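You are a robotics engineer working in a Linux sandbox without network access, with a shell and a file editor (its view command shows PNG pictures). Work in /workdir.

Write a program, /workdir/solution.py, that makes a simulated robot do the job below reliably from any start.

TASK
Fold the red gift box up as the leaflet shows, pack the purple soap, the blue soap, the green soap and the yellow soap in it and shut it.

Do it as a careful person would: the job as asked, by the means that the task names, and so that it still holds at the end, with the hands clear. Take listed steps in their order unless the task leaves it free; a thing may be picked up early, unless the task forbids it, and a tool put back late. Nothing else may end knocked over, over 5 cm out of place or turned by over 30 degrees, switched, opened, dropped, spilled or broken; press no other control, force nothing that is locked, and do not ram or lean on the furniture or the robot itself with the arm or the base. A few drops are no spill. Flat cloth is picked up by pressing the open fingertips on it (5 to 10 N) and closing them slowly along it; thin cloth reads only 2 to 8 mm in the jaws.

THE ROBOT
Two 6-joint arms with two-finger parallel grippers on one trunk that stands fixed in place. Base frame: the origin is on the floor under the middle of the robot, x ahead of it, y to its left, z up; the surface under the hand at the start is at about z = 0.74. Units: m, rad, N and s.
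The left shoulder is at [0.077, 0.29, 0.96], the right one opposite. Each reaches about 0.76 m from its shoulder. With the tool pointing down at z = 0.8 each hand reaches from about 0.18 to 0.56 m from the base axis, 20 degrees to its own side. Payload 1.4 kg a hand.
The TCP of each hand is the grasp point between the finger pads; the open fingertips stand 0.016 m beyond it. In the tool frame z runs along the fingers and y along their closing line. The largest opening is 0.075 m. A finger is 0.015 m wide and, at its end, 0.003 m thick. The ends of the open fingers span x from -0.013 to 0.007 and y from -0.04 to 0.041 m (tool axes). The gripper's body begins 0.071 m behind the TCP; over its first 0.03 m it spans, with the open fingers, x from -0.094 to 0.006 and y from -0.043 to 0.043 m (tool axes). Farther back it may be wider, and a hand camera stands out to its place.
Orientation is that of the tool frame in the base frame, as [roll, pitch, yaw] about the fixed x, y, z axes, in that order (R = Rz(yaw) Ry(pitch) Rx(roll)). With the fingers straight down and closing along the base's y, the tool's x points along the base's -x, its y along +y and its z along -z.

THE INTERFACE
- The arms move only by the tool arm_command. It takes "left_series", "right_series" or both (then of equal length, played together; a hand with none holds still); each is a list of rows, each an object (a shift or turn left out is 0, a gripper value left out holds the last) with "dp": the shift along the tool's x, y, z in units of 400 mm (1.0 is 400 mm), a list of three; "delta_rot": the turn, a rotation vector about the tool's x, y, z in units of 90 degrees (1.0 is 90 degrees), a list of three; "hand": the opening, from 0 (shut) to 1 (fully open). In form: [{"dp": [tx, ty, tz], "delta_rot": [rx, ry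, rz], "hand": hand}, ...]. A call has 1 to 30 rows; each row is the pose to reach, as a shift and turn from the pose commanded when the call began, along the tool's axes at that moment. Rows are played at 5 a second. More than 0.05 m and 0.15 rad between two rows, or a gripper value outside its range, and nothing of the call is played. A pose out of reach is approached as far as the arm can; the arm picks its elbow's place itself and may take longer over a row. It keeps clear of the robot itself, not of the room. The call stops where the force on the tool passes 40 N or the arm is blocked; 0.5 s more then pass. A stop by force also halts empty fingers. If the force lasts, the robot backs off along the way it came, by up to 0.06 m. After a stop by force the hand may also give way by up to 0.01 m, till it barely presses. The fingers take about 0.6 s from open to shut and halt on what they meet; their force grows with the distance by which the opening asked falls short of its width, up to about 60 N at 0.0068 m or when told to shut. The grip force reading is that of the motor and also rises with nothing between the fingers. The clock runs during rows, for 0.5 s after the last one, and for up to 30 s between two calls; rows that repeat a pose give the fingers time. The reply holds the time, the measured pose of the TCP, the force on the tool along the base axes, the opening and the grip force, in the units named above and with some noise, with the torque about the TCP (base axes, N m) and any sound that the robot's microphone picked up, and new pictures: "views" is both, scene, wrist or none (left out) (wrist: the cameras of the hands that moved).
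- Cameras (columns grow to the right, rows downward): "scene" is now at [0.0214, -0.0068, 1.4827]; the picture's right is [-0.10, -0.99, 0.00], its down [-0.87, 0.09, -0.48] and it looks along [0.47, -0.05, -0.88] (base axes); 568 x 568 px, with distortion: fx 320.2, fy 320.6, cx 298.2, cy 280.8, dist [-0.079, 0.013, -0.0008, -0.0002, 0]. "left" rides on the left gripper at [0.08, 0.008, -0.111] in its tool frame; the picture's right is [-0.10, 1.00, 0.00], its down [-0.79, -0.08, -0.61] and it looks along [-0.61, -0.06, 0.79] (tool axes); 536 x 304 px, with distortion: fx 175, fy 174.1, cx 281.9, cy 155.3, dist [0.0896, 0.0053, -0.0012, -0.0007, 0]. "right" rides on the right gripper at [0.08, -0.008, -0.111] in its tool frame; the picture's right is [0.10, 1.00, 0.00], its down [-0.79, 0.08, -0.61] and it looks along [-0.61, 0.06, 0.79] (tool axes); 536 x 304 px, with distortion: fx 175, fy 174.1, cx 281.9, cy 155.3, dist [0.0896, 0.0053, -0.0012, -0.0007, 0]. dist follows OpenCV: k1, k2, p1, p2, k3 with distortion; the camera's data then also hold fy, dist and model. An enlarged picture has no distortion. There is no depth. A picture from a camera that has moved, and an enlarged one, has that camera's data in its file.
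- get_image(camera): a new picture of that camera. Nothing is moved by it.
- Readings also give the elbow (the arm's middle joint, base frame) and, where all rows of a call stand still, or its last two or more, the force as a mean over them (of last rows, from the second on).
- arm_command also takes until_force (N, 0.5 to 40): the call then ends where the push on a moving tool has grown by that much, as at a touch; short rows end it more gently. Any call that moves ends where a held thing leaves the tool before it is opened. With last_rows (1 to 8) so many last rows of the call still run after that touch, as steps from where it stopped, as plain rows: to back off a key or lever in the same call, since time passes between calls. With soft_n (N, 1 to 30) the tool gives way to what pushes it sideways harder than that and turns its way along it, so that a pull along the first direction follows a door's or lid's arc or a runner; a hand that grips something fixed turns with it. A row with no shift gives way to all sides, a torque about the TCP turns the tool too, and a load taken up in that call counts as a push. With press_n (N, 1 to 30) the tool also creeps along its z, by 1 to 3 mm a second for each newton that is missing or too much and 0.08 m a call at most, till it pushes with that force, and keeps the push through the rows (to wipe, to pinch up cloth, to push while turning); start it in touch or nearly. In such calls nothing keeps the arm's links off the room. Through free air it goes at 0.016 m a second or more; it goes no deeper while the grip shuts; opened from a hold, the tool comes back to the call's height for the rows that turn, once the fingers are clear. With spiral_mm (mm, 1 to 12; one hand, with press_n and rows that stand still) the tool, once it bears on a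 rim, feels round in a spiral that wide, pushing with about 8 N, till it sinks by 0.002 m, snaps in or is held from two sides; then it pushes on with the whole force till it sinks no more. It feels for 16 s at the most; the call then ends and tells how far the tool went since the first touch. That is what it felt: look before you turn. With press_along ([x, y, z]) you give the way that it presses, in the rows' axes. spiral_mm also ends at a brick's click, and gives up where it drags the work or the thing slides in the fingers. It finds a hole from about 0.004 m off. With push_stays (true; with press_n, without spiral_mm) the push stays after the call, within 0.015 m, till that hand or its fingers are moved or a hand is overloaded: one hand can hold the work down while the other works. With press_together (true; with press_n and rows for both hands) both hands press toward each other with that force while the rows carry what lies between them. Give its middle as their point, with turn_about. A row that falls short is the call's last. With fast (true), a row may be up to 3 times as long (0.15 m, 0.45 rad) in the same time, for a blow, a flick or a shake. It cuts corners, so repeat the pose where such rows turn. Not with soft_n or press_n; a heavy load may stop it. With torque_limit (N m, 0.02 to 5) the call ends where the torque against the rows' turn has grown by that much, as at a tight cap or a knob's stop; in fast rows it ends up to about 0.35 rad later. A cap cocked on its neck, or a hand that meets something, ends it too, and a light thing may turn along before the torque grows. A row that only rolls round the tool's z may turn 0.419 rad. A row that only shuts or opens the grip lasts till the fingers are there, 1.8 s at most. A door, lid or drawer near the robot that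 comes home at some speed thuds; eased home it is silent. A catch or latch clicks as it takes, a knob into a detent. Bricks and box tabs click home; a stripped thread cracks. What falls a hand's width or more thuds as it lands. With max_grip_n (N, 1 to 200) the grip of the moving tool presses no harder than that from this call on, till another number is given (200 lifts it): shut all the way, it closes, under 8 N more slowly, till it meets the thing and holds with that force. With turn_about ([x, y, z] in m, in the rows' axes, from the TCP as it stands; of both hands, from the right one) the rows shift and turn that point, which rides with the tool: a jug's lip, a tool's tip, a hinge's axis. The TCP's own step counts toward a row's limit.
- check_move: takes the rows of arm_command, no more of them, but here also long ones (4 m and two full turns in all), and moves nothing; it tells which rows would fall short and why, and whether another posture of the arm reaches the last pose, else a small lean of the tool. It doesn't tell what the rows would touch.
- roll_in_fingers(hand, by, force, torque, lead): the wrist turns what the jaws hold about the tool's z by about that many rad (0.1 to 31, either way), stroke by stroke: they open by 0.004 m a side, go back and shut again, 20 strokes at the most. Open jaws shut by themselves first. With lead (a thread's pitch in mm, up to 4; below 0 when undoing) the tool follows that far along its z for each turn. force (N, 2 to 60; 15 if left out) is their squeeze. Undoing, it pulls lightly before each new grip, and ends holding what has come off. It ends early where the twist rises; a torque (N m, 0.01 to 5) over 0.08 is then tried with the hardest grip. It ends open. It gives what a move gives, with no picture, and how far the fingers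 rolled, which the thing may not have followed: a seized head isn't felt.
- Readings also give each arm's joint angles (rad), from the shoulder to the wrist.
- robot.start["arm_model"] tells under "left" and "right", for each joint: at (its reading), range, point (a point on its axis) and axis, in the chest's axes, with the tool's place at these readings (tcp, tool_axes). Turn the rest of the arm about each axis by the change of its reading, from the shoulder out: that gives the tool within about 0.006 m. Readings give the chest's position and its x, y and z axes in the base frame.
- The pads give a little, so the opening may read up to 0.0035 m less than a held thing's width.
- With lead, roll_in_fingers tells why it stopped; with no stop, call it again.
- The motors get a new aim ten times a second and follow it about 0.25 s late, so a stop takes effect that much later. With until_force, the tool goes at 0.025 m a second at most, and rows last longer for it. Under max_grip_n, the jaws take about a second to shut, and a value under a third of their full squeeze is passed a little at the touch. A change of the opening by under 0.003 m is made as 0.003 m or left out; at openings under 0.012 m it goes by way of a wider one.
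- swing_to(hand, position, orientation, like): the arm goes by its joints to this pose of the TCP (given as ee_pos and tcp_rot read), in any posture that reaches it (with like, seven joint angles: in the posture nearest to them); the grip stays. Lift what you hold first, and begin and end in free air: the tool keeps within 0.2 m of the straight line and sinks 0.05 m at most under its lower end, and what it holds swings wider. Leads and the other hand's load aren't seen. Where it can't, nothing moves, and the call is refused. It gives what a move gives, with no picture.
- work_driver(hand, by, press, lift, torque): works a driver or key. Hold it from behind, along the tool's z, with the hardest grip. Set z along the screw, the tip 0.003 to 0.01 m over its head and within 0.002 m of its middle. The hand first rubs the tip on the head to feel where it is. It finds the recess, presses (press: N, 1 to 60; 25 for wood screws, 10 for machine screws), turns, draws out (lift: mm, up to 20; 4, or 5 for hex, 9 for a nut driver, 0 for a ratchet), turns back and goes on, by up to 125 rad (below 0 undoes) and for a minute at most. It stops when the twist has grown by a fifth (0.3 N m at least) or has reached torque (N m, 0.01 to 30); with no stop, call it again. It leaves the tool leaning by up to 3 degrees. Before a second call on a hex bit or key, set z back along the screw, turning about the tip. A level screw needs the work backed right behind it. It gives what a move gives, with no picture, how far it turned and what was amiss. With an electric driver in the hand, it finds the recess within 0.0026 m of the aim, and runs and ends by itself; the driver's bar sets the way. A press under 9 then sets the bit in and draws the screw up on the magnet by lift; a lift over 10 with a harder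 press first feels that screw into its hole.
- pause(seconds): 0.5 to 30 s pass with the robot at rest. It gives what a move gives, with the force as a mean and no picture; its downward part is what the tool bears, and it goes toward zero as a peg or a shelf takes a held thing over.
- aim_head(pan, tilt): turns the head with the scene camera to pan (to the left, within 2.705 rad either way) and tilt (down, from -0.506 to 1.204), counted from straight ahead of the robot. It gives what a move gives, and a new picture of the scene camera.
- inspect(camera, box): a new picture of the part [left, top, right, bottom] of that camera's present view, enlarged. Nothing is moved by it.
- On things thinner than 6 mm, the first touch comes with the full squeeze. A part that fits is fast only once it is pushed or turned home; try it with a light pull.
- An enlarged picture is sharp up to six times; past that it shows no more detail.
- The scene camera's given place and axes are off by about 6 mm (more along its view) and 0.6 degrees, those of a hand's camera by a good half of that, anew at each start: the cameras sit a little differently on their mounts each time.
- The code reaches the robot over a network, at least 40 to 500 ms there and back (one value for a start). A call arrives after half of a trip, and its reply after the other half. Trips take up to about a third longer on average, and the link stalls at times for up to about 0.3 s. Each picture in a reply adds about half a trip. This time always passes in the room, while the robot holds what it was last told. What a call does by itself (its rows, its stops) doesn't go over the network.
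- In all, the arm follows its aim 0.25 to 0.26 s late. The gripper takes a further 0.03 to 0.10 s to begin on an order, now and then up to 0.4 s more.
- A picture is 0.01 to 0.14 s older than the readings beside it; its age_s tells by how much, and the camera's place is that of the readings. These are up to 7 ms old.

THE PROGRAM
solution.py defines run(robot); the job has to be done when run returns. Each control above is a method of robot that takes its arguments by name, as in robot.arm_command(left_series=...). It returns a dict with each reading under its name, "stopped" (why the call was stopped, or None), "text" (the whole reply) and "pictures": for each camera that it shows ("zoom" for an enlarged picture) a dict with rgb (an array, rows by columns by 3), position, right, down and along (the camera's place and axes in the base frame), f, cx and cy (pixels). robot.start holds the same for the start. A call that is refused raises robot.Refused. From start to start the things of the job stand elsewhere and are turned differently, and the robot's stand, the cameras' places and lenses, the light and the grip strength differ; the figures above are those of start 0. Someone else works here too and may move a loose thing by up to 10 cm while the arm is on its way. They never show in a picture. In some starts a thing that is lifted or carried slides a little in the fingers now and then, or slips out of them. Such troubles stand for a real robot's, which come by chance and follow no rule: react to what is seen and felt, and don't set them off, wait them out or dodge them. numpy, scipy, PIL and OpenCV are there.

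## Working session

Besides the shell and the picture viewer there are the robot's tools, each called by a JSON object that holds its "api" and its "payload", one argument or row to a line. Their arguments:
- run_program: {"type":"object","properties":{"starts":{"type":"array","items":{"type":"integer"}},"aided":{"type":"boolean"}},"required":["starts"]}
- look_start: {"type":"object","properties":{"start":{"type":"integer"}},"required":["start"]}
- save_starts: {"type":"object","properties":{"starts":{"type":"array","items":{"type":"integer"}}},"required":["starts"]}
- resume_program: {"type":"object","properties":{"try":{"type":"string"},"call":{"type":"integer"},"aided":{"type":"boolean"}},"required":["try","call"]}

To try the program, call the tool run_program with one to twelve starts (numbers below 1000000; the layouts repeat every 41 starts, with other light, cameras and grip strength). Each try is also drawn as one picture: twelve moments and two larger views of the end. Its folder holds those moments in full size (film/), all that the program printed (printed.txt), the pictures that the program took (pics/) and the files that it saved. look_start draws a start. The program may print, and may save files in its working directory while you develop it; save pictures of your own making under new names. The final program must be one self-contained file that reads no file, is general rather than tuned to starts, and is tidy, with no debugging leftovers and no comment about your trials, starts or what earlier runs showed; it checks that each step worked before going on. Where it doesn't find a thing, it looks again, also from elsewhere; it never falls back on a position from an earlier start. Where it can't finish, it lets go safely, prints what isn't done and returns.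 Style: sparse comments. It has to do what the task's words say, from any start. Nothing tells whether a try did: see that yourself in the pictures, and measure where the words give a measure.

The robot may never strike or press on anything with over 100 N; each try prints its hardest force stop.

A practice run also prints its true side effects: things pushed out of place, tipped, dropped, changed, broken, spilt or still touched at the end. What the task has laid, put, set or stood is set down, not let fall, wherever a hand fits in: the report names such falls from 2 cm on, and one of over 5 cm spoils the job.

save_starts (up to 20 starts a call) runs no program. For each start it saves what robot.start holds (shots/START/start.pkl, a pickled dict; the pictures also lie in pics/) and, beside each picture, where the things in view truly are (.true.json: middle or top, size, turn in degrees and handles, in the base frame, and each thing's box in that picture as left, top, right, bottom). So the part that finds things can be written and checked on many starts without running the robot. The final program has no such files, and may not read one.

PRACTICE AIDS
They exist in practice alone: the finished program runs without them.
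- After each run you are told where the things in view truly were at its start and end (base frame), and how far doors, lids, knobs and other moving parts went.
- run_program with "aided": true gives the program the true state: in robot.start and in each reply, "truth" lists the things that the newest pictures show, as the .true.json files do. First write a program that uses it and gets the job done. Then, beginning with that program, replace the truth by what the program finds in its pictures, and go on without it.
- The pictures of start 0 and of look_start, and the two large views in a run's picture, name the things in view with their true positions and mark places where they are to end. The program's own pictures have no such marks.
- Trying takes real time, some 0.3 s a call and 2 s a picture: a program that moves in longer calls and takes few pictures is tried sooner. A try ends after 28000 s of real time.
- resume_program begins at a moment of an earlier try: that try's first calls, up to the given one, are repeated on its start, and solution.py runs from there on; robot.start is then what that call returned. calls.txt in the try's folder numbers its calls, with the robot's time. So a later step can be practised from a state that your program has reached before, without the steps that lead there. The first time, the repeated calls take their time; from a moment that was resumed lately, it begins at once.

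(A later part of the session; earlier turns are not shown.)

```bash
cd /workdir && cat src/h_strokes.py
```

```text
# Strokes are laid out for a box at HOME, each for many ways of holding the hand at once.
LEVEL, EVERY_WAY = EX + EY, EX + EY + UP


class Path:
    def __init__(self, liking, line=0):
        self.liking, self.line = liking, line + 0 * liking
        self.poses, self.loads, self.openings, self.boxes = [], [], [], []
        self.marks, self.steered, self.grips = {}, {}, {}

    def add(self, T, opening, box, force=(0, 0, 0), at=None, mark=None, times=1, steer=None, grip=None):
        """A pose, with the force that the hand is to exert there at the given point.
        Along the axes given by steer, the force is then adjusted till the hand is there."""
        tip = T[:, :3, 3]
        force = force + 0 * tip
        if grip:
            self.grips[len(self.poses)] = grip
        self.poses += [T] * times
        self.loads += [np.c_[force, np.cross((tip if at is None else at) - tip, force)]] * times
        self.openings += [opening] * times
        self.boxes += [box] * times
        if mark:
            self.marks[len(self.poses)] = mark
        if steer is not None:
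            self.steered[len(self.poses)] = steer

    def row_of(self, wanted):
        return next((row for row, mark in self.marks.items() if mark == wanted), None)

    def stack(self):
        self.poses, self.loads = np.stack(self.poses, 1), np.stack(self.loads, 1)
        self.openings = np.array(self.openings)
        return self

    def finish(self, moving, most, rng, allowed=True):
        """Drops the ways in which the hand would run into the table or the box."""
        self.stack()
        self.spare = np.where(allowed, 99.0, -1.0) + 0 * self.liking
        for i in spaced(len(self.boxes), 12):
            left = self.spare > 0
            P = hand_spheres(self.poses[left, i], self.openings[i])
            spare = off_things(P, [TOP] + self.boxes[i].blocks(moving), True) / MM
            self.spare[left] = np.minimum(self.spare[left], spare * 3)
        keep = rng.permutation(np.flatnonzero(self.spare > 0))[:most]
        for name in ("poses", "loads", "spare", "liking", "line"):
            setattr(self, name, getattr(self, name)[keep])
        self.keys = key_steps(self.poses[:20], self.loads[:20]) if len(keep) else []
        return self


def spaced(n, most):
    return np.unique(np.linspace(0, n - 1, most).round().astype(int))


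def key_steps(poses, loads):
    """The few steps that differ most from each other."""
    look = np.concatenate([poses[..., :3, 3], poses[..., :3, 2] * 0.2, poses[..., :3, 0] * 0.1, loads[..., :3] * 0.003], -1)
    unlike = np.linalg.norm(look[:, :, None] - look[:, None], axis=-1).mean(0)
    keys = list(np.unravel_index(np.argmax(unlike), unlike.shape))
    while len(keys) < 6 and unlike[keys].min(0).max() > 0.025:
        keys.append(np.argmax(unlike[keys].min(0)))
    return keys


class Job:
    """What one hand does to some panels while the other holds the box, and how they should stand after it."""

    def __init__(self, work, helper, moving, after):
        self.work, self.helper, self.moving, self.after = work, helper, moving, after
        self.keys = np.unique([*work.keys, *helper.keys, work.row_of("latch") or 0]).astype(int)
        self.corners = np.concatenate([work.boxes[i].corners() for i in spaced(len(work.boxes), 8)])


def leaning(rng, count, most):
    way, yaw = rng.uniform(0, 2 * np.pi, (2, count))
    lean = most * DEG * np.sqrt(rng.uniform(0, 1, count))
    return frame(np.c_[np.sin(lean) * np.cos(way), np.sin(lean) * np.sin(way), -np.cos(lean)],
                 np.c_[np.cos(yaw), np.sin(yaw), 0 * yaw])


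def lean_of(R):
    return np.arccos(np.clip(-R[..., 2, 2], -1, 1)) / DEG


def astride(out, lean, tilt, flip):
    """A hand whose jaws close across a crease: its axes, the way to its outer finger, the way down its pads
    and the offset from the lowest corner of the fingertips to their middle."""
    lean = (lean + 0 * tilt)[:, None] * DEG
    down, across = -(UP * np.cos(lean) + out * np.sin(lean)), out * np.cos(lean) - UP * np.sin(lean)
    R = frame(down, flip[:, None] * np.cross(UP, out)) @ turn(tilt[:, None] * DEG * EY)
    return R, across, down, -down * 0.007 * np.abs(np.sin(tilt * DEG))[:, None]


def finger_edges():
    up = np.arange(0, 67, 3.0)
    thick = np.interp(up, [0, 15, 30, 48, 66], [3, 6, 12, 20, 27])
    straight, slanted = 7 + up / 33, -7 - np.interp(up, [0, 15, 30, 66], [0, 14, 29, 62])
    return MM * np.concatenate([np.c_[x, y * thick, -up] for x, y in ((straight, 0), (straight, 1), (slanted, 0), (slanted, 0.8))])


ONE_FINGER = finger_edges()
SHUT_FINGERS = np.r_[ONE_FINGER, ONE_FINGER * [1, -1, 1]]


def against(box, name, T, points):
    """Brings the hand along the panel's normal until it touches the outer face. Returns poses and contacts."""
    F, (middle, half) = box.frames[name], EXTENT[name]
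    local = inv(F) @ T
    P = points @ np.swapaxes(local[:, :3, :3], 1, 2) + local[:, None, :3, 3]
    height = np.where((np.abs(P[..., :2] - middle[:2, 3]) < half[:2]).all(-1), P[..., 2], P[..., 2] - 0.03)
    contact = P[np.arange(len(P)), np.argmax(height, 1)]
    depth = contact[:, 2:] + HALF_CARD
    return shifted(T, -depth * F[:3, 2]), apply(F, contact - depth * UP)


def resting(points, R):
    """Poses in which the lowest corner of the shut fingertips just touches these points."""
    return pose(points + UP * (np.abs(R[:, 2, :2]) @ [0.007, 0.003])[:, None], R)


def pin(work, low, high, press, rng, across=EX):
    """Shut fingertips that hold the card on the table against the other hand's push.
    If there is a latch, they then go on to the top of the front wall."""
    latch = work.row_of("latch")
    R = leaning(rng, 6000 if latch else 1600, 55)
    spot = np.c_[rng.uniform(low, high, (len(R), 2)) * MM, np.full(len(R), TABLE + 2 * HALF_CARD)]
    T = resting(spot, R)
    path = Path(-lean_of(R) / 20, spot @ across)
    pushes = work.loads[:, :latch, :3].mean(0) * LEVEL
    felt = work.row_of("table") or min(work.steered)
    for i, (box, push) in enumerate(zip(work.boxes, pushes)):
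        early = min(i, 1.7 * (len(pushes) - 1 - i))
        height, force = np.interp(early, [0, 1, 2, 3], [0.04, 0.012, 0.003, 0]), np.interp(early, [2, 3, 5], [0, 5, press])
        force = min(force, np.interp(i, [felt - 1, felt + 2], [6, press]))
        path.add(shifted(T, height * UP), 0, box, -force * UP - push * max(0, 1 - 6 / (np.linalg.norm(push) + 1e-6)))
    if not latch:
        return path.finish((), 450, rng)
    end = -np.sign(R[:, :1, 2]) * rng.uniform(0.05, 0.082, (len(R), 1))
    path.add(resting(box.point(0, -82, 53) + end * EX, R), 0, box, -22 * UP)
    path.liking += 6 * (np.abs(R[:, 1, 0]) - 1)
    return path.finish((), 900, rng, np.abs(R[:, 1, 0]) > 0.45)


TILTS = (-40, -30, -20, -10, 0, 10, 20, 30, 40)


def seat(path, T, opening, box, out, at, squeeze, feels):
    """Brings the outer fingertip down beside a panel, feels for the table, and slides it against the edge."""
    outside = shifted(T, 0.007 * out)
    path.add(shifted(outside, 0.04 * UP + 0.008 * out), opening, box, times=1 if path.poses else 3)
    path.add(shifted(outside, 0.012 * UP + 0.002 * out), opening, box)
    path.add(shifted(outside, 0.005 * UP), opening, box, steer=EVERY_WAY)
    for force in feels:
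        path.add(outside, opening, box, -force * UP, at, "table", 2)
    for down, inward in ((5, 0.5), (4, 1), (3, 1.1)):
        path.add(T, opening, box, -down * UP * bool(feels) - inward * squeeze * out, at)


def prise(path, box, name, edge_on_panel, out, tilt, flip):
    """A flat panel is too stiff for friction alone. So the inner fingertip bears on the card beside it,
    the jaws squeeze its edge, and the hand rolls it up."""
    edge = apply(box.but({name: 0}).frames[name], edge_on_panel)
    span = edge_on_panel[0, 0] + 0.018
    heel = edge - span * out + 2 * HALF_CARD * UP

    def held(outer, lean, opening):
        R, across, _, rise = astride(out, lean, tilt, flip)
        return pose(outer - across * opening / 2 + rise, R)

    def row(T, opening, X, on_heel, on_edge, **more):
        down = on_heel + on_edge
        path.add(T, opening, X, -down * UP - 8 * out, heel + (edge - heel) * on_edge / down, **more)

    seat(path, held(edge, 7, span), span, box, out, edge, 8, (4, 13))
    row(held(edge, 4.8, span), span, box, 3, 4)
    row(held(edge, 2.6, span), span, box, 7, 4, mark="press")
    row(held(edge, 2.6, span), span, box, 17, 3, mark="press")
    row(held(edge, 2.6, span), span - 0.012, box, 17, 3, mark="press", times=10, grip=13)
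    for angle in (0.5, 3, 7, 12, 17, 22, 27):
        X = box.but({name: angle})
        outer = apply(X.frames[name], edge_on_panel)
        line = (outer - heel)[0]
        T = held(outer, -np.arctan2(line[2], line @ out) / DEG, np.linalg.norm(line))
        row(T, span - 0.012, X, 19, -min(6, angle / 2.5), mark="press" if angle == 12 else None)
    T = held(outer + 0.006 * out, -8, span + 0.006)
    path.add(T, span + 0.008, X, times=2, grip=200)
    path.add(shifted(T, 0.015 * UP + 0.004 * out), span + 0.008, box)


def lever(box, names, length, angles, moment, leans, alongs, rng, finish):
    """The outer pad, pressed against a panel's free edge, lifts it by friction and folds it over."""
    name, out = names[-1], np.cross(box.frames[names[0]][:3, 1], UP)
    flip, which, tilt, along = every((1, -1), range(len(leans)), TILTS, alongs)
    first, last = np.array(leans, float)[which.astype(int)].T
    edge_on_panel = MM * np.c_[length + 0 * along, along, -1.5 + 0 * along]
    line = apply(box.frames[name], edge_on_panel) @ np.cross(UP, out)
    path = Path(-np.abs(first - 12) / 6 - np.abs(tilt) / 14 - np.abs(along - np.mean(alongs)) / 40, line)
    if len(names) == 1 and box.angles[name] < 9:
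        prise(path, box, name, edge_on_panel, out, tilt, flip)
    start, top = sum(angles[0]), max(sum(angles[-1]), 100)
    squeeze, steps = np.interp(start, [0, 7, 40], [9, 7, 2]), []
    for state in angles:
        X, angle = box.but(zip(names, state)), sum(state)
        F = X.frames[name]
        R, across, down, rise = astride(out, first + (last - first) * max(0, angle - 60) / (top - 60), tilt, flip)
        opening = np.interp(angle, [30, 80], [0.05, 0.03])
        edge = apply(F, edge_on_panel)
        if not steps:
            below = min(0.014, edge[0, 2] - TABLE)
        depth = np.interp(angle - start, [25, 60], [below, 0.012]) if start > 3 else below
        on_edge = (across @ F[:3, 0] > 0)[:, None]
        tip = edge + depth * np.where(on_edge, down, -F[:3, 0])
        at = np.where(on_edge, edge, tip)
        push = moment(angle) / ((at - F[:3, 3]) @ F[:3, :1]) * min(1, (angle - start) / (14 + 0.5 * start))
        force = push * F[:3, 2] - np.interp(angle - start, [20, 60], [squeeze, 1 if start > 3 else 6]) * F[:3, 0]
        steps.append((pose(tip - across * opening / 2 + rise, R), opening, X, force, at))
    T, opening, X, _, at = steps[0]
    seat(path, T, opening, X, out, at, squeeze, (4, 13) if start < 3 else (5,) if below < 0.014 else ())
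    for down in (2, 0.6):
        path.add(T, opening, X, -down * UP - 1.1 * squeeze * out, at)
    check = start < 30
    for state, step in zip(angles[1:], steps[1:]):
        if check and sum(state) >= start + 21:
            path.add(*step, "held", steer=UP)
            check = False
        elif sum(state) > start + 30 and start > 3:
            path.add(*step, "deepest" if state is angles[-1] else None, steer=EVERY_WAY)
        else:
            path.add(*step)
    for T, opening, X, _, _ in steps[::-1][:finish]:
        path.add(T, opening, X)
    path.add(shifted(T, 0.025 * UP + 0.008 * out), opening, X)
    path.add(shifted(T, 0.045 * UP + 0.012 * out), opening, X, times=3)
    return path.finish(names, 250, rng)


def rising(start, goal):
    start = start if start >= 9 else 7
    early = [start + a for a in (0, 2, 5, 9, 15, 21, 28, 35) if start + a < goal and (start < 30 or a % 15 == 0)]
    return [(a,) for a in early + [a for a in (55, 70, 85, 100, 114, 127, 138, 148, 162) if early[-1] + 5 < a < goal - 5] + [goal]]


LEANS = (15, 0), (8, 0), (8, -10)


def fold_side(box, name, rng):
    def moment(angle):
        return np.interp(angle, [25, 60, 130, 138, 146, 155], [0.26, 0.13, 0.2, 0.36, 0.55, 0.62])

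    work = lever(box, [name], 48.2, rising(box.angles[name], 157), moment, LEANS, (-35, 0, 35), rng, 7)
    after = {name: 86, "front ear" + name[-1]: -32, "back ear" + name[-1]: -32}
    return Job(work, pin(work, (-40, -55), (40, 55), 19, rng, box.frames[name][:3, 1]), [name], after)


def fold_wing(box, name, rng):
    def moment(angle):
        return np.interp(angle, [25, 60, 160, 172], [0.22, 0.12, 0.2, 0.35])

    alongs = np.sign(FLAT[name][1, 1]) * np.array([-8, 14, 36])
    work = lever(box, [name], 40, rising(box.angles[name], 172), moment, LEANS, alongs, rng, 7)
    return Job(work, pin(work, (-45, 190), (45, 275), 19, rng, box.frames[name][:3, 1]), [name], {name: 96})


def fold_flap(box, name, rng):
    def moment(angle):
        return np.interp(angle, [25, 60], [0.22, 0.12])

    work = lever(box, [name], 38.8, rising(box.angles[name], 122), moment, LEANS, (-30, 0, 30), rng, 4)
    return Job(work, pin(work, (-50, 145), (50, 240), 19, rng, -EX), [name], {name: 68})


def raise_front(box, name, rng):
    """Lying flat, the wall buckles as it is lifted. That leaves a gap under its edge for a second stroke."""
    names = ["front", "rim", "inner"]
    now = np.array([box.angles[n] for n in names])
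    if now @ [2, 1, 1] < 9:
        way = [(0, 0, 0), (1, 1, 1), (2, 2, 2), (4, 4, 4), (6, 9, 7), (7, 16, 10), (7, 25, 13), (7, 35, 15)]
        after, finish = (1, 18, 3), 2
    else:
        way = np.array([(0, 0, 0), (1, 1, 1), (2, 2, 2), (4, 4, 4), (8, 8, 7), (12, 13, 10), (18, 20, 12), (27, 26, 12),
                        (42, 30, 11), (57, 32, 10), (72, 32, 10), (84, 32, 10)])
        way = list(way + np.linspace(1, 0, len(way))[:, None] * np.maximum(now, 1.5))
        after, finish = (40, 15, 2), 4
    work = lever(box, names, 44.6, way, lambda angle: 0.12, ((15, 0), (8, 0), (8, -15)), (-18, 0, 18), rng, finish)
    return Job(work, pin(work, (-42, -10), (42, 70), 19, rng), names, dict(zip(names, after)))


def roll_front(box, name, rng):
    """The inner finger rolls the wall's top over the ears; then both fingers take the double wall."""
    names = ["front", "rim", "inner"]
    flip, lean, tilt, along = every((1, -1), (-8, 0, 10), TILTS, (-46, -23, 0, 23, 46))
    path = Path(-np.abs(lean) / 8 - np.abs(tilt) / 16)
    now = np.array([box.angles[n] for n in names])
    way = [(0, 0, 0, 60, 0), ((now[0] + 88) / 2, 0, 0, 60, 1), (89, 25, 7, 60, 2), (90, 50, 12, 60, 4), (90, 62, 22, 60, 5),
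           (90, 62, 42, 54, 5), (90, 62, 62, 45, 5), (90, 62, 80, 35, 5), (90, 62, 94, 26, 0), (90, 62, 106, 17, 0)]
    for *state, opening, push in way:
        state = np.maximum(state, now + push * np.array([0, 2, 2]))
        X, opening = box.but(zip(names, state)), opening * MM
        F = X.frames["inner"]
        R, across, _, rise = astride(-EY, lean * np.interp(sum(state[1:]), [90, 160], [1, 0]), tilt, flip)
        T = pose(apply(F, MM * np.c_[34 + 0 * along, along, 0 * along]) + across * opening / 2 + rise, R)
        inward = np.c_[np.ones(len(R)), -np.sign(dot(R[..., 1], across)), np.ones(len(R))]
        T, at = against(X, "inner", T, (ONE_FINGER + EY * opening / 2) * inward[:, None])
        if not path.poses:
            path.add(shifted(T, 0.04 * UP - 0.02 * EY), opening, X, times=3)
            path.add(shifted(T, -0.012 * EY - 0.005 * F[:3, 2]), opening, X, times=2, steer=EVERY_WAY)
        path.add(T, opening, X, push * F[:3, 2], at, "rolled" if opening < 0.02 else None)
    X = box.but(zip(names, (90, 90, 90)))
    T = pose(X.point(0, -83.2, 21) + along[:, None] * MM * F[:3, 1] + rise, R)
    path.add(T, 0, X, times=4)
    path.add(T, 0, X, times=3, grip=9)
    for depth, press in ((0.002, 4), (0.004, 7), (0.005, 7), (0.005, 7), (0.005, 7)):
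        path.add(shifted(T, -depth * UP), 0, X, -press * UP)
    path.marks[len(path.poses)] = "latch"
    path.add(T, 0, X, -7 * UP)
    work = path.finish(names + ["front ear+", "front ear-"], 250, rng)
    helper = pin(work, (-65, 10), (65, 70), 20, rng, 0 * EX)
    return Job(work, helper, names, {"front": 89.4, "rim": 85, "inner": 94, "front ear+": 90, "front ear-": 90,
                                     "side+": 89, "side-": 89})


def fold_ear(box, name, rng):
    """Shut fingers sweep an ear round. Until the sides are locked they must touch it low down."""
    front = name.startswith("front")
    goal, height = (145, -0.01) if front else (176, 0.004)
    first = leaning(rng, 12000 if front else 900, 50)
    swing = rng.normal(0, [0.2, 0.2, 0.7], (len(first), 3)) * (rng.uniform(size=(len(first), 1)) < 0.7)
    path, low = Path(-np.linalg.norm(swing, axis=1)), True
    start = box.angles[name]
    steps = []
    for share in np.linspace(0, 1, 15):
        angle = start + (goal - start) * share
        X = box.but({name: angle})
        F = X.frames[name]
        R = turn(swing * (share - 0.5)) @ first
        T, at = against(X, name, pose(apply(F, [0.044, height * np.sign(F[2, 1]), 0]), R), SHUT_FINGERS)
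        push = np.interp(angle, [130, 175], [1.6, 3]) * min(1, (angle - start) / 20)
        steps.append((T, 0, X, push * F[:3, 2], at))
        low = low & ((at - F[:3, 3]) @ F[:3, 0] > 0.028) & ((at[:, 2] < TABLE + 0.03) | (not front) | (angle > 50))
    path.liking -= lean_of(first) / 25 + (at[:, 2] - TABLE) * (70 if front else 0)
    outside = shifted(steps[0][0], -0.009 * box.frames[name][:3, 2])
    for up in (0.05, 0.03, 0.012, 0.004, 0):
        path.add(shifted(outside, up * UP), 0, box, steer=None if up else EVERY_WAY)
    for i, step in enumerate(steps):
        path.add(*step, "deepest" if step is steps[-1] else None, steer=LEVEL if i > 6 and i % 2 == 0 else None)
    for (T, _, X, _, _), up in zip(steps[-2::-1], (0, 0, 0, 0.005, 0.02, 0.05)):
        path.add(shifted(T, up * UP), 0, X, times=3 if up == 0.05 else 1)
    work = path.finish([name], 250, rng, low)
    return Job(work, pin(work, (-65, -60), (65, 60), 12, rng, 0 * EX), [name], {name: 77 if front else 96})


def raise_back(box, name, rng):
    """The outer pad lifts the lid by its flap and swings it up, and the back wall with it."""
    names = ["back", "lid", "flap"]
    flip, first, tilt, along = every((1, -1), (32, 24), TILTS, (-30, 0, 30))
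    path = Path((first - 32) / 4 - np.abs(tilt) / 14 - np.abs(along) / 30, -along * MM)
    back, lid = box.angles["back"], box.angles["lid"]
    start, steps = back + lid, []
    for gain in [g for g in (0, 4, 10, 18, 27, 36, 46, 57, 68, 79, 90, 100, 110, 118) if g == 0 or start + g <= 118]:
        X = box.but({"back": back + 0.57 * gain, "lid": lid + 0.43 * gain})
        F, angle = X.frames["lid"], start + gain
        R, across, down, rise = astride(EY, first + np.interp(angle, [60, 110], [0, -6]), tilt, flip)
        edge = apply(F, MM * np.c_[164.5 + 0 * along, along, -1.5 + 0 * along])
        depth = max(np.interp(angle, [30, 68], [0, 0.025]), min(0.02, 0.2 * np.sin(start * DEG)))
        on_edge = (across @ F[:3, 0] > 0)[:, None]
        tip = edge + depth * np.where(on_edge, down, -F[:3, 0])
        force = 1.4 * min(1, gain / 14) * F[:3, 2] - np.interp(angle, [30, 60], [5, 0]) * F[:3, 0]
        steps.append((pose(tip - across * 0.036 + rise, R), 0.072, X, force, np.where(on_edge, edge, tip)))
        if gain == 0:
            slide = down
    T, opening, X, force, at = steps[0]
    for up in (0.06, 0.03, 0.012, 0.008, 0.005):
        path.add(shifted(T, 0.008 * EY - up * slide), opening, X, steer=EVERY_WAY if up == 0.005 else None)
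    feel = 5 * UP * (start < 5)
    path.add(shifted(T, 0.007 * EY), opening, X, -feel, at, "table" if feel.any() else None, 2)
    for share in (0.5, 1.1):
        path.add(T, opening, X, share * force - feel, at)
    for step in steps[1:]:
        path.add(*step)
    for T, opening, X, _, _ in [s for s in steps[::-1] if s[2].angles["back"] + s[2].angles["lid"] > 52]:
        path.add(T, opening, X)
    path.add(shifted(T, 0.025 * EY + 0.02 * UP), opening, X)
    path.add(shifted(T, 0.035 * EY + 0.06 * UP), opening, X, times=2)
    work = path.finish(names, 250, rng)
    return Job(work, pin(work, (-50, -55), (50, 40), 14, rng, -EX), names, {"back": 32, "lid": 28})


def shut_lid(box, name, rng):
    """One hand stands the back wall up and bears down on the lid with a finger on each.
    The other backs the front wall and then guides the flap in behind it."""
    names = ["back", "lid", "flap"]
    flip, first, tilt, along = every((1, -1), (56, 48), TILTS, (-20, 0, 20))
    work = Path((first - 56) / 4 - np.abs(tilt) / 14 - np.abs(along) / 15)
    back, lid = min(box.angles["back"], 60), min(box.angles["lid"], 50)
    side = MM * np.c_[0 * along, along, 0 * along]

    def fork(back, lid, at, lean, opening, push, hold=0, mark=None, away=0):
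        X = box.but({"back": back, "lid": lid})
        F = X.frames["lid"]
        R, across, down, rise = astride(EY, lean, tilt, flip)
        upper = apply(F, side + [at * MM, 0, -0.003])
        T = pose(upper + across * (opening / 2 + 3) * MM + rise + away, R)
        force = push * (F[:3, 2] + 0.3 * F[:3, 0] * (80 < back and at < 62))
        work.add(T, opening * MM, X, force, upper, mark)
        work.loads[-1] = work.loads[-1] + np.c_[-hold * EY + 0 * upper, np.cross(across * opening * MM / 2, -hold * EY)]

    def wrapped(lid, moment, hold, **more):
        below, tips = 0.024, 0.075
        at = np.sqrt(tips ** 2 - (below * np.cos((90 - lid) * DEG)) ** 2) - below * np.sin((90 - lid) * DEG) - 0.003
        lean = np.arcsin((below + 0.003 + at * np.sin((90 - lid) * DEG)) / tips) / DEG
        fork(90, lid, at / MM, lean, 72, moment / at, hold, **more)

    for away in (0.07 * EY + 0.025 * UP, 0.04 * EY + 0.01 * UP, 0.012 * EY):
        fork(back, lid, 10, first, 0, 0, away=away)
    for share, at, opening in ((0, 10, 0), (0.2, 10, 0), (0.4, 12, 15), (0.6, 15, 35), (0.8, 19, 55), (1, 24, 72)):
        fork(back + (90 - back) * share, lid + (max(lid + 4, 42) - lid) * share, at, first + (48 - first) * share,
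             opening, 4.5 * share ** 0.5)
    for lid, at in ((49, 36), (53, 48), (56, 58)):
        fork(90, lid, at, 48, 72, 2.6)
    wrapped(61, 0.15, 1)
    wrapped(66, 0.18, 1.5, mark="ajar")
    backing = len(work.poses)
    for hold in (0, 0, 0, 0, 0, 1, 2, 2):
        wrapped(67, 0.18, hold)
    for lid, moment in ((72, 0.2), (78, 0.25), (84, 0.3), (88, 0.35)):
        wrapped(lid, moment, 2)
    for moment in (0.35, 0.35, 0.45, 0.55, 0.55):
        wrapped(90, moment, 1)
    for away in (0, 0.01 * EY + 0.01 * UP, 0.02 * EY + 0.05 * UP):
        wrapped(90, 0, 0, away=away)

    horn = leaning(rng, 6000, 48)
    P = SHUT_FINGERS @ np.swapaxes(horn, 1, 2)
    P -= P[..., 2].min(1)[:, None, None] * UP
    lead = [np.where(np.abs(P[..., 2] - z) < 0.004, P[..., 1], -1).max(1) for z in (0.003, 0.02, 0.038)]
    upright = np.all([(-0.2 < slope) & (slope < 0.02) for slope in np.diff(lead, axis=0) / 0.0175], 0)
    horn, lead = horn[upright], lead[0][upright]
    stop = turn([25 * DEG, 0, 0]) @ horn
    helper = Path(-np.abs(np.arcsin(horn[:, 0, 2])) * 4)

    def guide(R, y, z, push=0):
        P = SHUT_FINGERS[SHUT_FINGERS[:, 2] == 0] @ np.swapaxes(R, 1, 2)
        tip = box.point(0, y, z) - np.c_[np.zeros(len(R)), P[..., 1].max(1), P[..., 2].min(1)]
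        helper.add(pose(tip, R), 0, work.boxes[len(helper.poses)], push * EY)

    for y, z in ((-115, 50), (-100, 34), (-90, 32)):
        guide(stop, y, z)
    while len(helper.poses) < backing:
        guide(stop, -88.5, 32, -0.8 * work.loads[len(helper.poses)][0, 1])
    guide(stop, -105, 36)
    guide(stop, -120, 54)
    for y, push in ((-122, 0), (-108, 0), (-95, 0), (-84, 1)) + ((-74, 1.5),) * 6:
        guide(horn, y, 53, push)
    for y, z in ((-88, 55), (-108, 60)):
        guide(horn, y, z)
    while len(helper.poses) < len(work.poses):
        guide(horn, -120, 70)
    return Job(work.finish(names, 250, rng), helper.finish(["flap", "lid"], 350, rng), names,
               {"back": 87.5, "lid": 94, "flap": 86})


STAGES = [(fold_side, ("side+", "side-")), (fold_ear, ("front ear+", "front ear-")), (raise_front, ("front",)),
          (roll_front, ("inner",)), (fold_ear, ("back ear+", "back ear-")), (fold_wing, ("wing+", "wing-")),
          (fold_flap, ("flap",)), (raise_back, ("back",)), (shut_lid, ("lid",))]
```

```bash
cd /workdir && cat src/k_fold.py src/m_main.py
```

```text
class Stroke:
    """Plays one way of a path for each hand; the first hand leads. The readings tell how far its soft arm lags,
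    and its force is adjusted to that."""

    def __init__(self, rig, place, *parts):
        self.rig, (self.hand, self.work, _) = rig, parts[0]
        self.helpers = [who for who, _, _ in parts[1:]]
        self.poses = {who: place @ path.poses[way] for who, path, way in parts}
        self.loads = {who: loads_at(place, path.loads[way]) for who, path, way in parts}
        self.openings = {who: path.openings for who, path, _ in parts}
        self.done, self.extra, self.grip = 1, np.zeros(3), 200

    def get_set(self):
        for who in self.helpers + [self.hand]:
            if not self.rig.travel(who, self.poses[who][0], self.openings[who][0]):
                raise Stopped

    def miss(self):
        return (self.poses[self.hand][self.done - 1] - self.rig.where(self.hand))[:3, 3]

    def advance(self, end):
        pushing = self.loads[self.hand].any(1)
        lasting = np.cumprod(pushing[self.done:end])[:, None]
        rows = {}
        for who in self.poses:
            poses, loads, openings = (v[who][self.done:end] for v in (self.poses, self.loads, self.openings))
            extra = self.extra * lasting * (1 if who == self.hand else -LEVEL)
            rows[who] = list(zip(self.rig.loaded(who, poses, loads[:, :3] + extra, loads[:, 3:]), openings))
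        self.grip = self.work.grips.get(self.done, self.grip)
        if not self.rig.play(rows, max_grip_n=self.grip):
            raise Stopped
        self.done, self.extra = end, self.extra * lasting[-1]
        for who in self.helpers:
            self.bear(who)

    def bear(self, hand):
        """Lifts or lowers a hand a little that doesn't bear down as hard as it should."""
        wanted = -self.loads[hand][self.done - 1, 2]
        excess = self.rig.reply[hand + "_force"][2] - wanted - 2
        if wanted > 3:
            self.rig.trim[hand] += UP * (excess - np.clip(excess, -2, 2)) / 4500

    def steer(self, tolerance):
        end, axes = self.done, self.work.steered[self.done]
        push = self.loads[self.hand][end - 1, :3] * axes
        for attempt in range(4):
            miss = self.miss() * axes
            if push.any():
                self.extra += 0.8 * self.rig.force_for(self.hand, self.poses[self.hand][end - 1], miss)
                self.extra *= 12 / max(12, np.linalg.norm(self.extra))
            else:
                self.rig.trim[self.hand] = np.clip(self.rig.trim[self.hand] + 0.8 * miss, -0.015, 0.015)
            if attempt == 3 or (miss @ unit(push) if push.any() else 2 * np.linalg.norm(miss)) < tolerance:
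                return
            self.done -= 1
            self.advance(end)

    def play(self):
        work = self.work
        last = work.row_of("latch") or len(work.boxes)
        while self.done < last:
            self.advance(min(stop for stop in (*work.marks, *work.steered, *work.grips, last) if stop > self.done))
            mark = work.marks.get(self.done)
            if mark == "table":
                self.poses[self.hand] = shifted(self.poses[self.hand], -np.clip(self.miss()[2], -0.008, 0.008) * UP)
            if mark == "press":
                self.bear(self.hand)
            if mark == "held" and np.linalg.norm(self.miss()[:2]) > 0.016:
                raise Stopped
            if self.done in work.steered:
                self.steer(0.002 if mark == "deepest" else 0.008)


def perform(rig, job, hand, way, helpers_way):
    """Plays a job with both hands, unless the box has moved by the time they are ready."""
    stroke = Stroke(rig, rig.box.place, (hand, job.work, way), (OTHER[hand], job.helper, helpers_way))
    rig.clicks = 0
    try:
        stroke.get_set()
        if box_still_there(rig):
            stroke.play()
            rig.box = rig.box.but(job.after)
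            if job.work.row_of("latch"):
                latch(rig, hand, stroke.poses[OTHER[hand]][-1])
    except Stopped:
        rig.back_off(hand, OTHER[hand])


def latch(rig, holder, T):
    """While one hand holds the double wall, the other bears down on its top till the tabs click home."""
    for across in (0, 0.004, -0.004):
        press(rig, OTHER[holder], shifted(T, across * rig.box.T[:3, 1]), 23)
        if rig.clicks:
            break
    rig.back_off(holder)


def press(rig, hand, start, force, shift=0 * UP):
    """Shut fingertips bear down on a thing, and draw it along the table if a shift is given."""
    path, end = Path(np.zeros(1)), shifted(start, shift)

    def row(T, height=0, force=(0, 0, 0), **more):
        path.add(shifted(T, height * UP)[None], 0, None, force, **more)

    row(start, 0.03)
    row(start, 0.012)
    row(start, 0.005, steer=EVERY_WAY)
    row(start, 0, -0.4 * force * UP, mark="press", times=2)
    row(start, 0, -force * UP, mark="press", times=2)
    if shift.any():
        pull = force * (0.4 * unit(shift) - UP)
        for i, T in enumerate(between(start, end, 0.012)):
            row(T, 0, pull, mark="press" if i % 4 == 3 else None)
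        row(end, 0, pull, mark="deepest", steer=LEVEL)
    row(end, 0, -force * UP)
    for height in (0, 0.015, 0.04):
        row(end, height)
    stroke = Stroke(rig, np.eye(4), (hand, path.stack(), 0))
    try:
        stroke.get_set()
        stroke.play()
    except Stopped:
        rig.back_off(hand)


def drag_blank(rig, goal):
    shift = goal[:3, 3] - rig.box.place[:3, 3]
    spots = rig.rng.uniform(-1, 1, (800, 1)) * 0.04 * unit(shift) + rig.box.point(0, 0, 3)
    poses = resting(spots, leaning(rig.rng, len(spots), 45))
    options = []
    for hand in SIDE:
        merit = np.minimum(*(rig.merit(hand, shifted(poses, d), 0, touching=True) for d in (0 * shift, shift)))
        value = np.minimum(merit, 12) - lean_of(poses) / 8
        options.append((value.max(), hand, np.argmax(value)))
    _, hand, k = max(options)
    press(rig, hand, poses[k], 11, shift)
    rig.box = rig.box.but(T=goal @ HOME)


def ways_between(start, goal):
    """Ways for the box to slide: straight, or with the turn made earlier or later."""
    d = gap(start, goal)
    n = int(max(np.linalg.norm(d[:3]) / 0.02, abs(d[5]) / 0.07)) + 4
    t = np.linspace(0, 1, n)
    return [pose(start[:3, 3] + np.outer(shift, d[:3]), turn(np.outer(spin, d[3:])) @ start[:3, :3])
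            for shift, spin in ((t, t), (t, t ** 3), (t ** 3, t), (t ** 0.4, t ** 4), (t ** 4, t ** 0.4))]


def way_for_box(room, box, goal, soaps):
    """The clearest of those ways and its clearance."""
    rim = rim_of(box.but(T=HOME))
    blocks = room.fixtures + ROBOT_BLOCKS[1:] + list(soaps)
    ways = ways_between(box.place, goal)
    spare = [min(0.015, distances(np.array([apply(T, rim) for T in way[1:]]), blocks).min()) for way in ways]
    return ways[np.argmax(spare)], max(spare)


def wall_grips(box):
    """Ways to take the box at HOME by an upright wall."""
    grips, likings = [], []
    flip, tilt, along = every((1, -1), TILTS, (-0.04, 0, 0.04))
    for name in ("side+", "side-", "front") if box.angles["inner"] > 70 else ("side+", "side-"):
        if 55 < box.angles[name] < 110:
            F = box.but(T=HOME).frames[name]
            R = frame(-F[:3, 0], flip[:, None] * F[:3, 1]) @ turn(tilt[:, None] * DEG * EY)
            height = 0.027 + 0.007 * np.abs(np.sin(tilt * DEG))
            grips.append(pose(apply(F, np.c_[height, along, 0 * along + 0.0034 * (name == "front")]), R))
            likings.append(-np.abs(tilt) / 15 - np.abs(along) * 20)
    return np.concatenate(grips), np.concatenate(likings)


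def tow_box(rig, goal):
    """Takes the box by a wall and slides it as far toward the goal as one hand can."""
    way = way_for_box(rig.room, rig.box, goal, rig.room.soap_blocks())[0]
    grips, liking = wall_grips(rig.box)
    options = []
    for hand in SIDE:
        merit = rig.merit(hand, shifted(way[0] @ grips, 0.04 * UP), 0.03)
        for n, place in enumerate(way):
            box = rig.box.but(T=place @ HOME)
            merit = np.minimum(merit, rig.merit(hand, place @ grips, 0.025, box, touching=True) + 3)
            value = np.where(merit > 2, np.minimum(merit, 10) + liking + 40 * n / len(way), -99)
            options.append((value.max(), hand, np.argmax(value), n))
    value, hand, k, n = max(options)
    if value < -90 or n < 1:
        raise Failed("no hand can move the box")
    first, last = way[0] @ grips[k], way[n] @ grips[k]
    rig.travel(hand, shifted(first, 0.04 * UP), 0.025)
    if box_still_there(rig):
        rows = [shifted(first, 0.02 * UP), first, first] + [(first, 0)] * 3 + list(way[1:n + 1] @ grips[k])
        rows += [last] * 2 + [(last, 0.022)] * 3 + [shifted(last, 0.02 * UP), shifted(last, 0.045 * UP)]
        if not rig.play({hand: rows}):
            rig.back_off(hand)
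        rig.box = rig.box.but(T=way[n] @ HOME)
    rig.stand_aside(hand)


def move_box(rig, goal):
    for attempt in range(4):
        (tow_box if can_turn(rig.box) else drag_blank)(rig, goal)
        see_box(rig)
        d = gap(rig.box.place, goal)
        if np.linalg.norm(d[:2]) < 0.012 and (abs(d[5]) < 4 * DEG or not can_turn(rig.box)):
            return


def nominal_jobs():
    box, jobs = Box(HOME), {}
    for name, make in MAKERS.items():
        while not folded(box, name):
            jobs[name] = make(box, name, np.random.default_rng(0))
            box = box.but(jobs[name].after)
    return jobs


def plan_places(rig, jobs):
    """Goes through all jobs in thought, as if the soaps were not there. Gives for each job its place
    and the points that the box and the fingers will pass."""
    box, plan, names = rig.box, {}, list(jobs)
    while names:
        pair = [name for name in names[:2] if name[:-1] == names[0][:-1]]
        ways = {name: best_way(rig, jobs[name], box.place, thorough=True) for name in pair}
        name, passed = next((name for name in pair if ways[name][0] >= GOOD), None), []
        if name is None:
            name = names[0]
            place = find_place(rig, [jobs[name] for name in names], box)
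            if place is None:
                raise Failed(f"there is no place on the table where the {name} can be folded")
            passed += [apply(T, rim_of(box.but(T=HOME))) for T in way_for_box(rig.room, box, place, ())[0]]
            box = box.but(T=place @ HOME)
            ways[name] = best_way(rig, jobs[name], place, thorough=True)
        job, (_, _, way, helpers_way) = jobs[name], ways[name]
        for path, k in ((job.work, way), (job.helper, helpers_way)):
            passed.append(hand_spheres(box.place @ path.poses[k], path.openings).reshape(-1, 3))
        passed = np.concatenate(passed + [rim_of(box)])
        plan[name], box = (box.place, passed[passed[:, 2] < TABLE + 0.04]), box.but(job.after)
        names.remove(name)
    return plan
ENOUGH = {"side": 80, "front ear": 68, "front": 22, "back ear": 89, "wing": 88, "flap": 52}
MAKERS = {name: make for make, names in STAGES for name in names}


def folded(box, name, tries=0):
    angles = box.angles
    if name == "inner":
        return angles["front"] > 80 and angles["rim"] + angles["inner"] > 160
    if name == "back":
        return angles["back"] > 22
    if name == "lid":
        return angles["back"] > 80 and angles["back"] + angles["lid"] > 173
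    return angles[name] >= ENOUGH[name.rstrip("+-")] - 3 * min(tries, 3)


def get_ready(rig, name, jobs, plan, tries=0):
    """Clears the way, and moves the box if the job can't be done well where it is. Returns the job and how to do it."""
    ahead = list(plan)[list(plan).index(name):]
    for attempt in range(4):
        clear_the_table(rig, plan[name][1], np.concatenate([plan[n][1] for n in ahead]), plan["lid"][0][:3, 3])
        job = MAKERS[name](rig.box.but(T=HOME), name, np.random.default_rng(tries))
        job.work.liking += rig.rng.normal(0, min(tries, 2), len(job.work.liking))
        soaps = rig.room.soap_blocks([n for n, T in rig.room.soaps.items() if in_tray(rig.box, T)])
        score, *way = best_way(rig, job, rig.box.place, soaps, True)
        if score >= GOOD - 4 * attempt and way[0]:
            return job, way

        def allowed(place):
            return way_for_box(rig.room, rig.box, place, soaps)[1] > 0.003

        place = plan[name][0]
        if attempt or not allowed(place) or best_way(rig, job, place, soaps, True)[0] < max(GOOD - 2, score + 1):
            place = find_place(rig, [job] + [jobs[n] for n in ahead[1:]], rig.box, soaps, allowed)
        if place is not None and np.abs(gap(place, rig.box.place) * [1, 1, 0, 0, 0, 0.2]).max() > 0.012:
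            move_box(rig, place)
    raise Failed(f"there is no way to fold the {name}")


def fold(rig, name, jobs, plan):
    for tries in range(9):
        if folded(rig.box, name, tries):
            return
        job, way = get_ready(rig, name, jobs, plan, tries)
        earlier = {name: rig.box.angles[name] for name in job.after}
        perform(rig, job, *way)
        look(rig, earlier)
    raise Failed(f"the {name} does not stay folded")


def do_the_job(rig):
    survey(rig)
    look(rig)
    for hand in SIDE:
        calibrate(rig, hand)
    jobs = nominal_jobs()
    plan = plan_places(rig, jobs)
    for name in list(plan)[:-1]:
        fold(rig, name, jobs, plan)
    get_ready(rig, "lid", jobs, plan)
    pack(rig)
    fold(rig, "lid", jobs, plan)


def run(robot):
    rig = Rig(robot)
    try:
        do_the_job(rig)
        print("The box is folded, packed and shut.")
    except (Failed, robot.Refused) as trouble:
        print(f"Not done: {trouble}.")
        rig.back_off(*SIDE)
```

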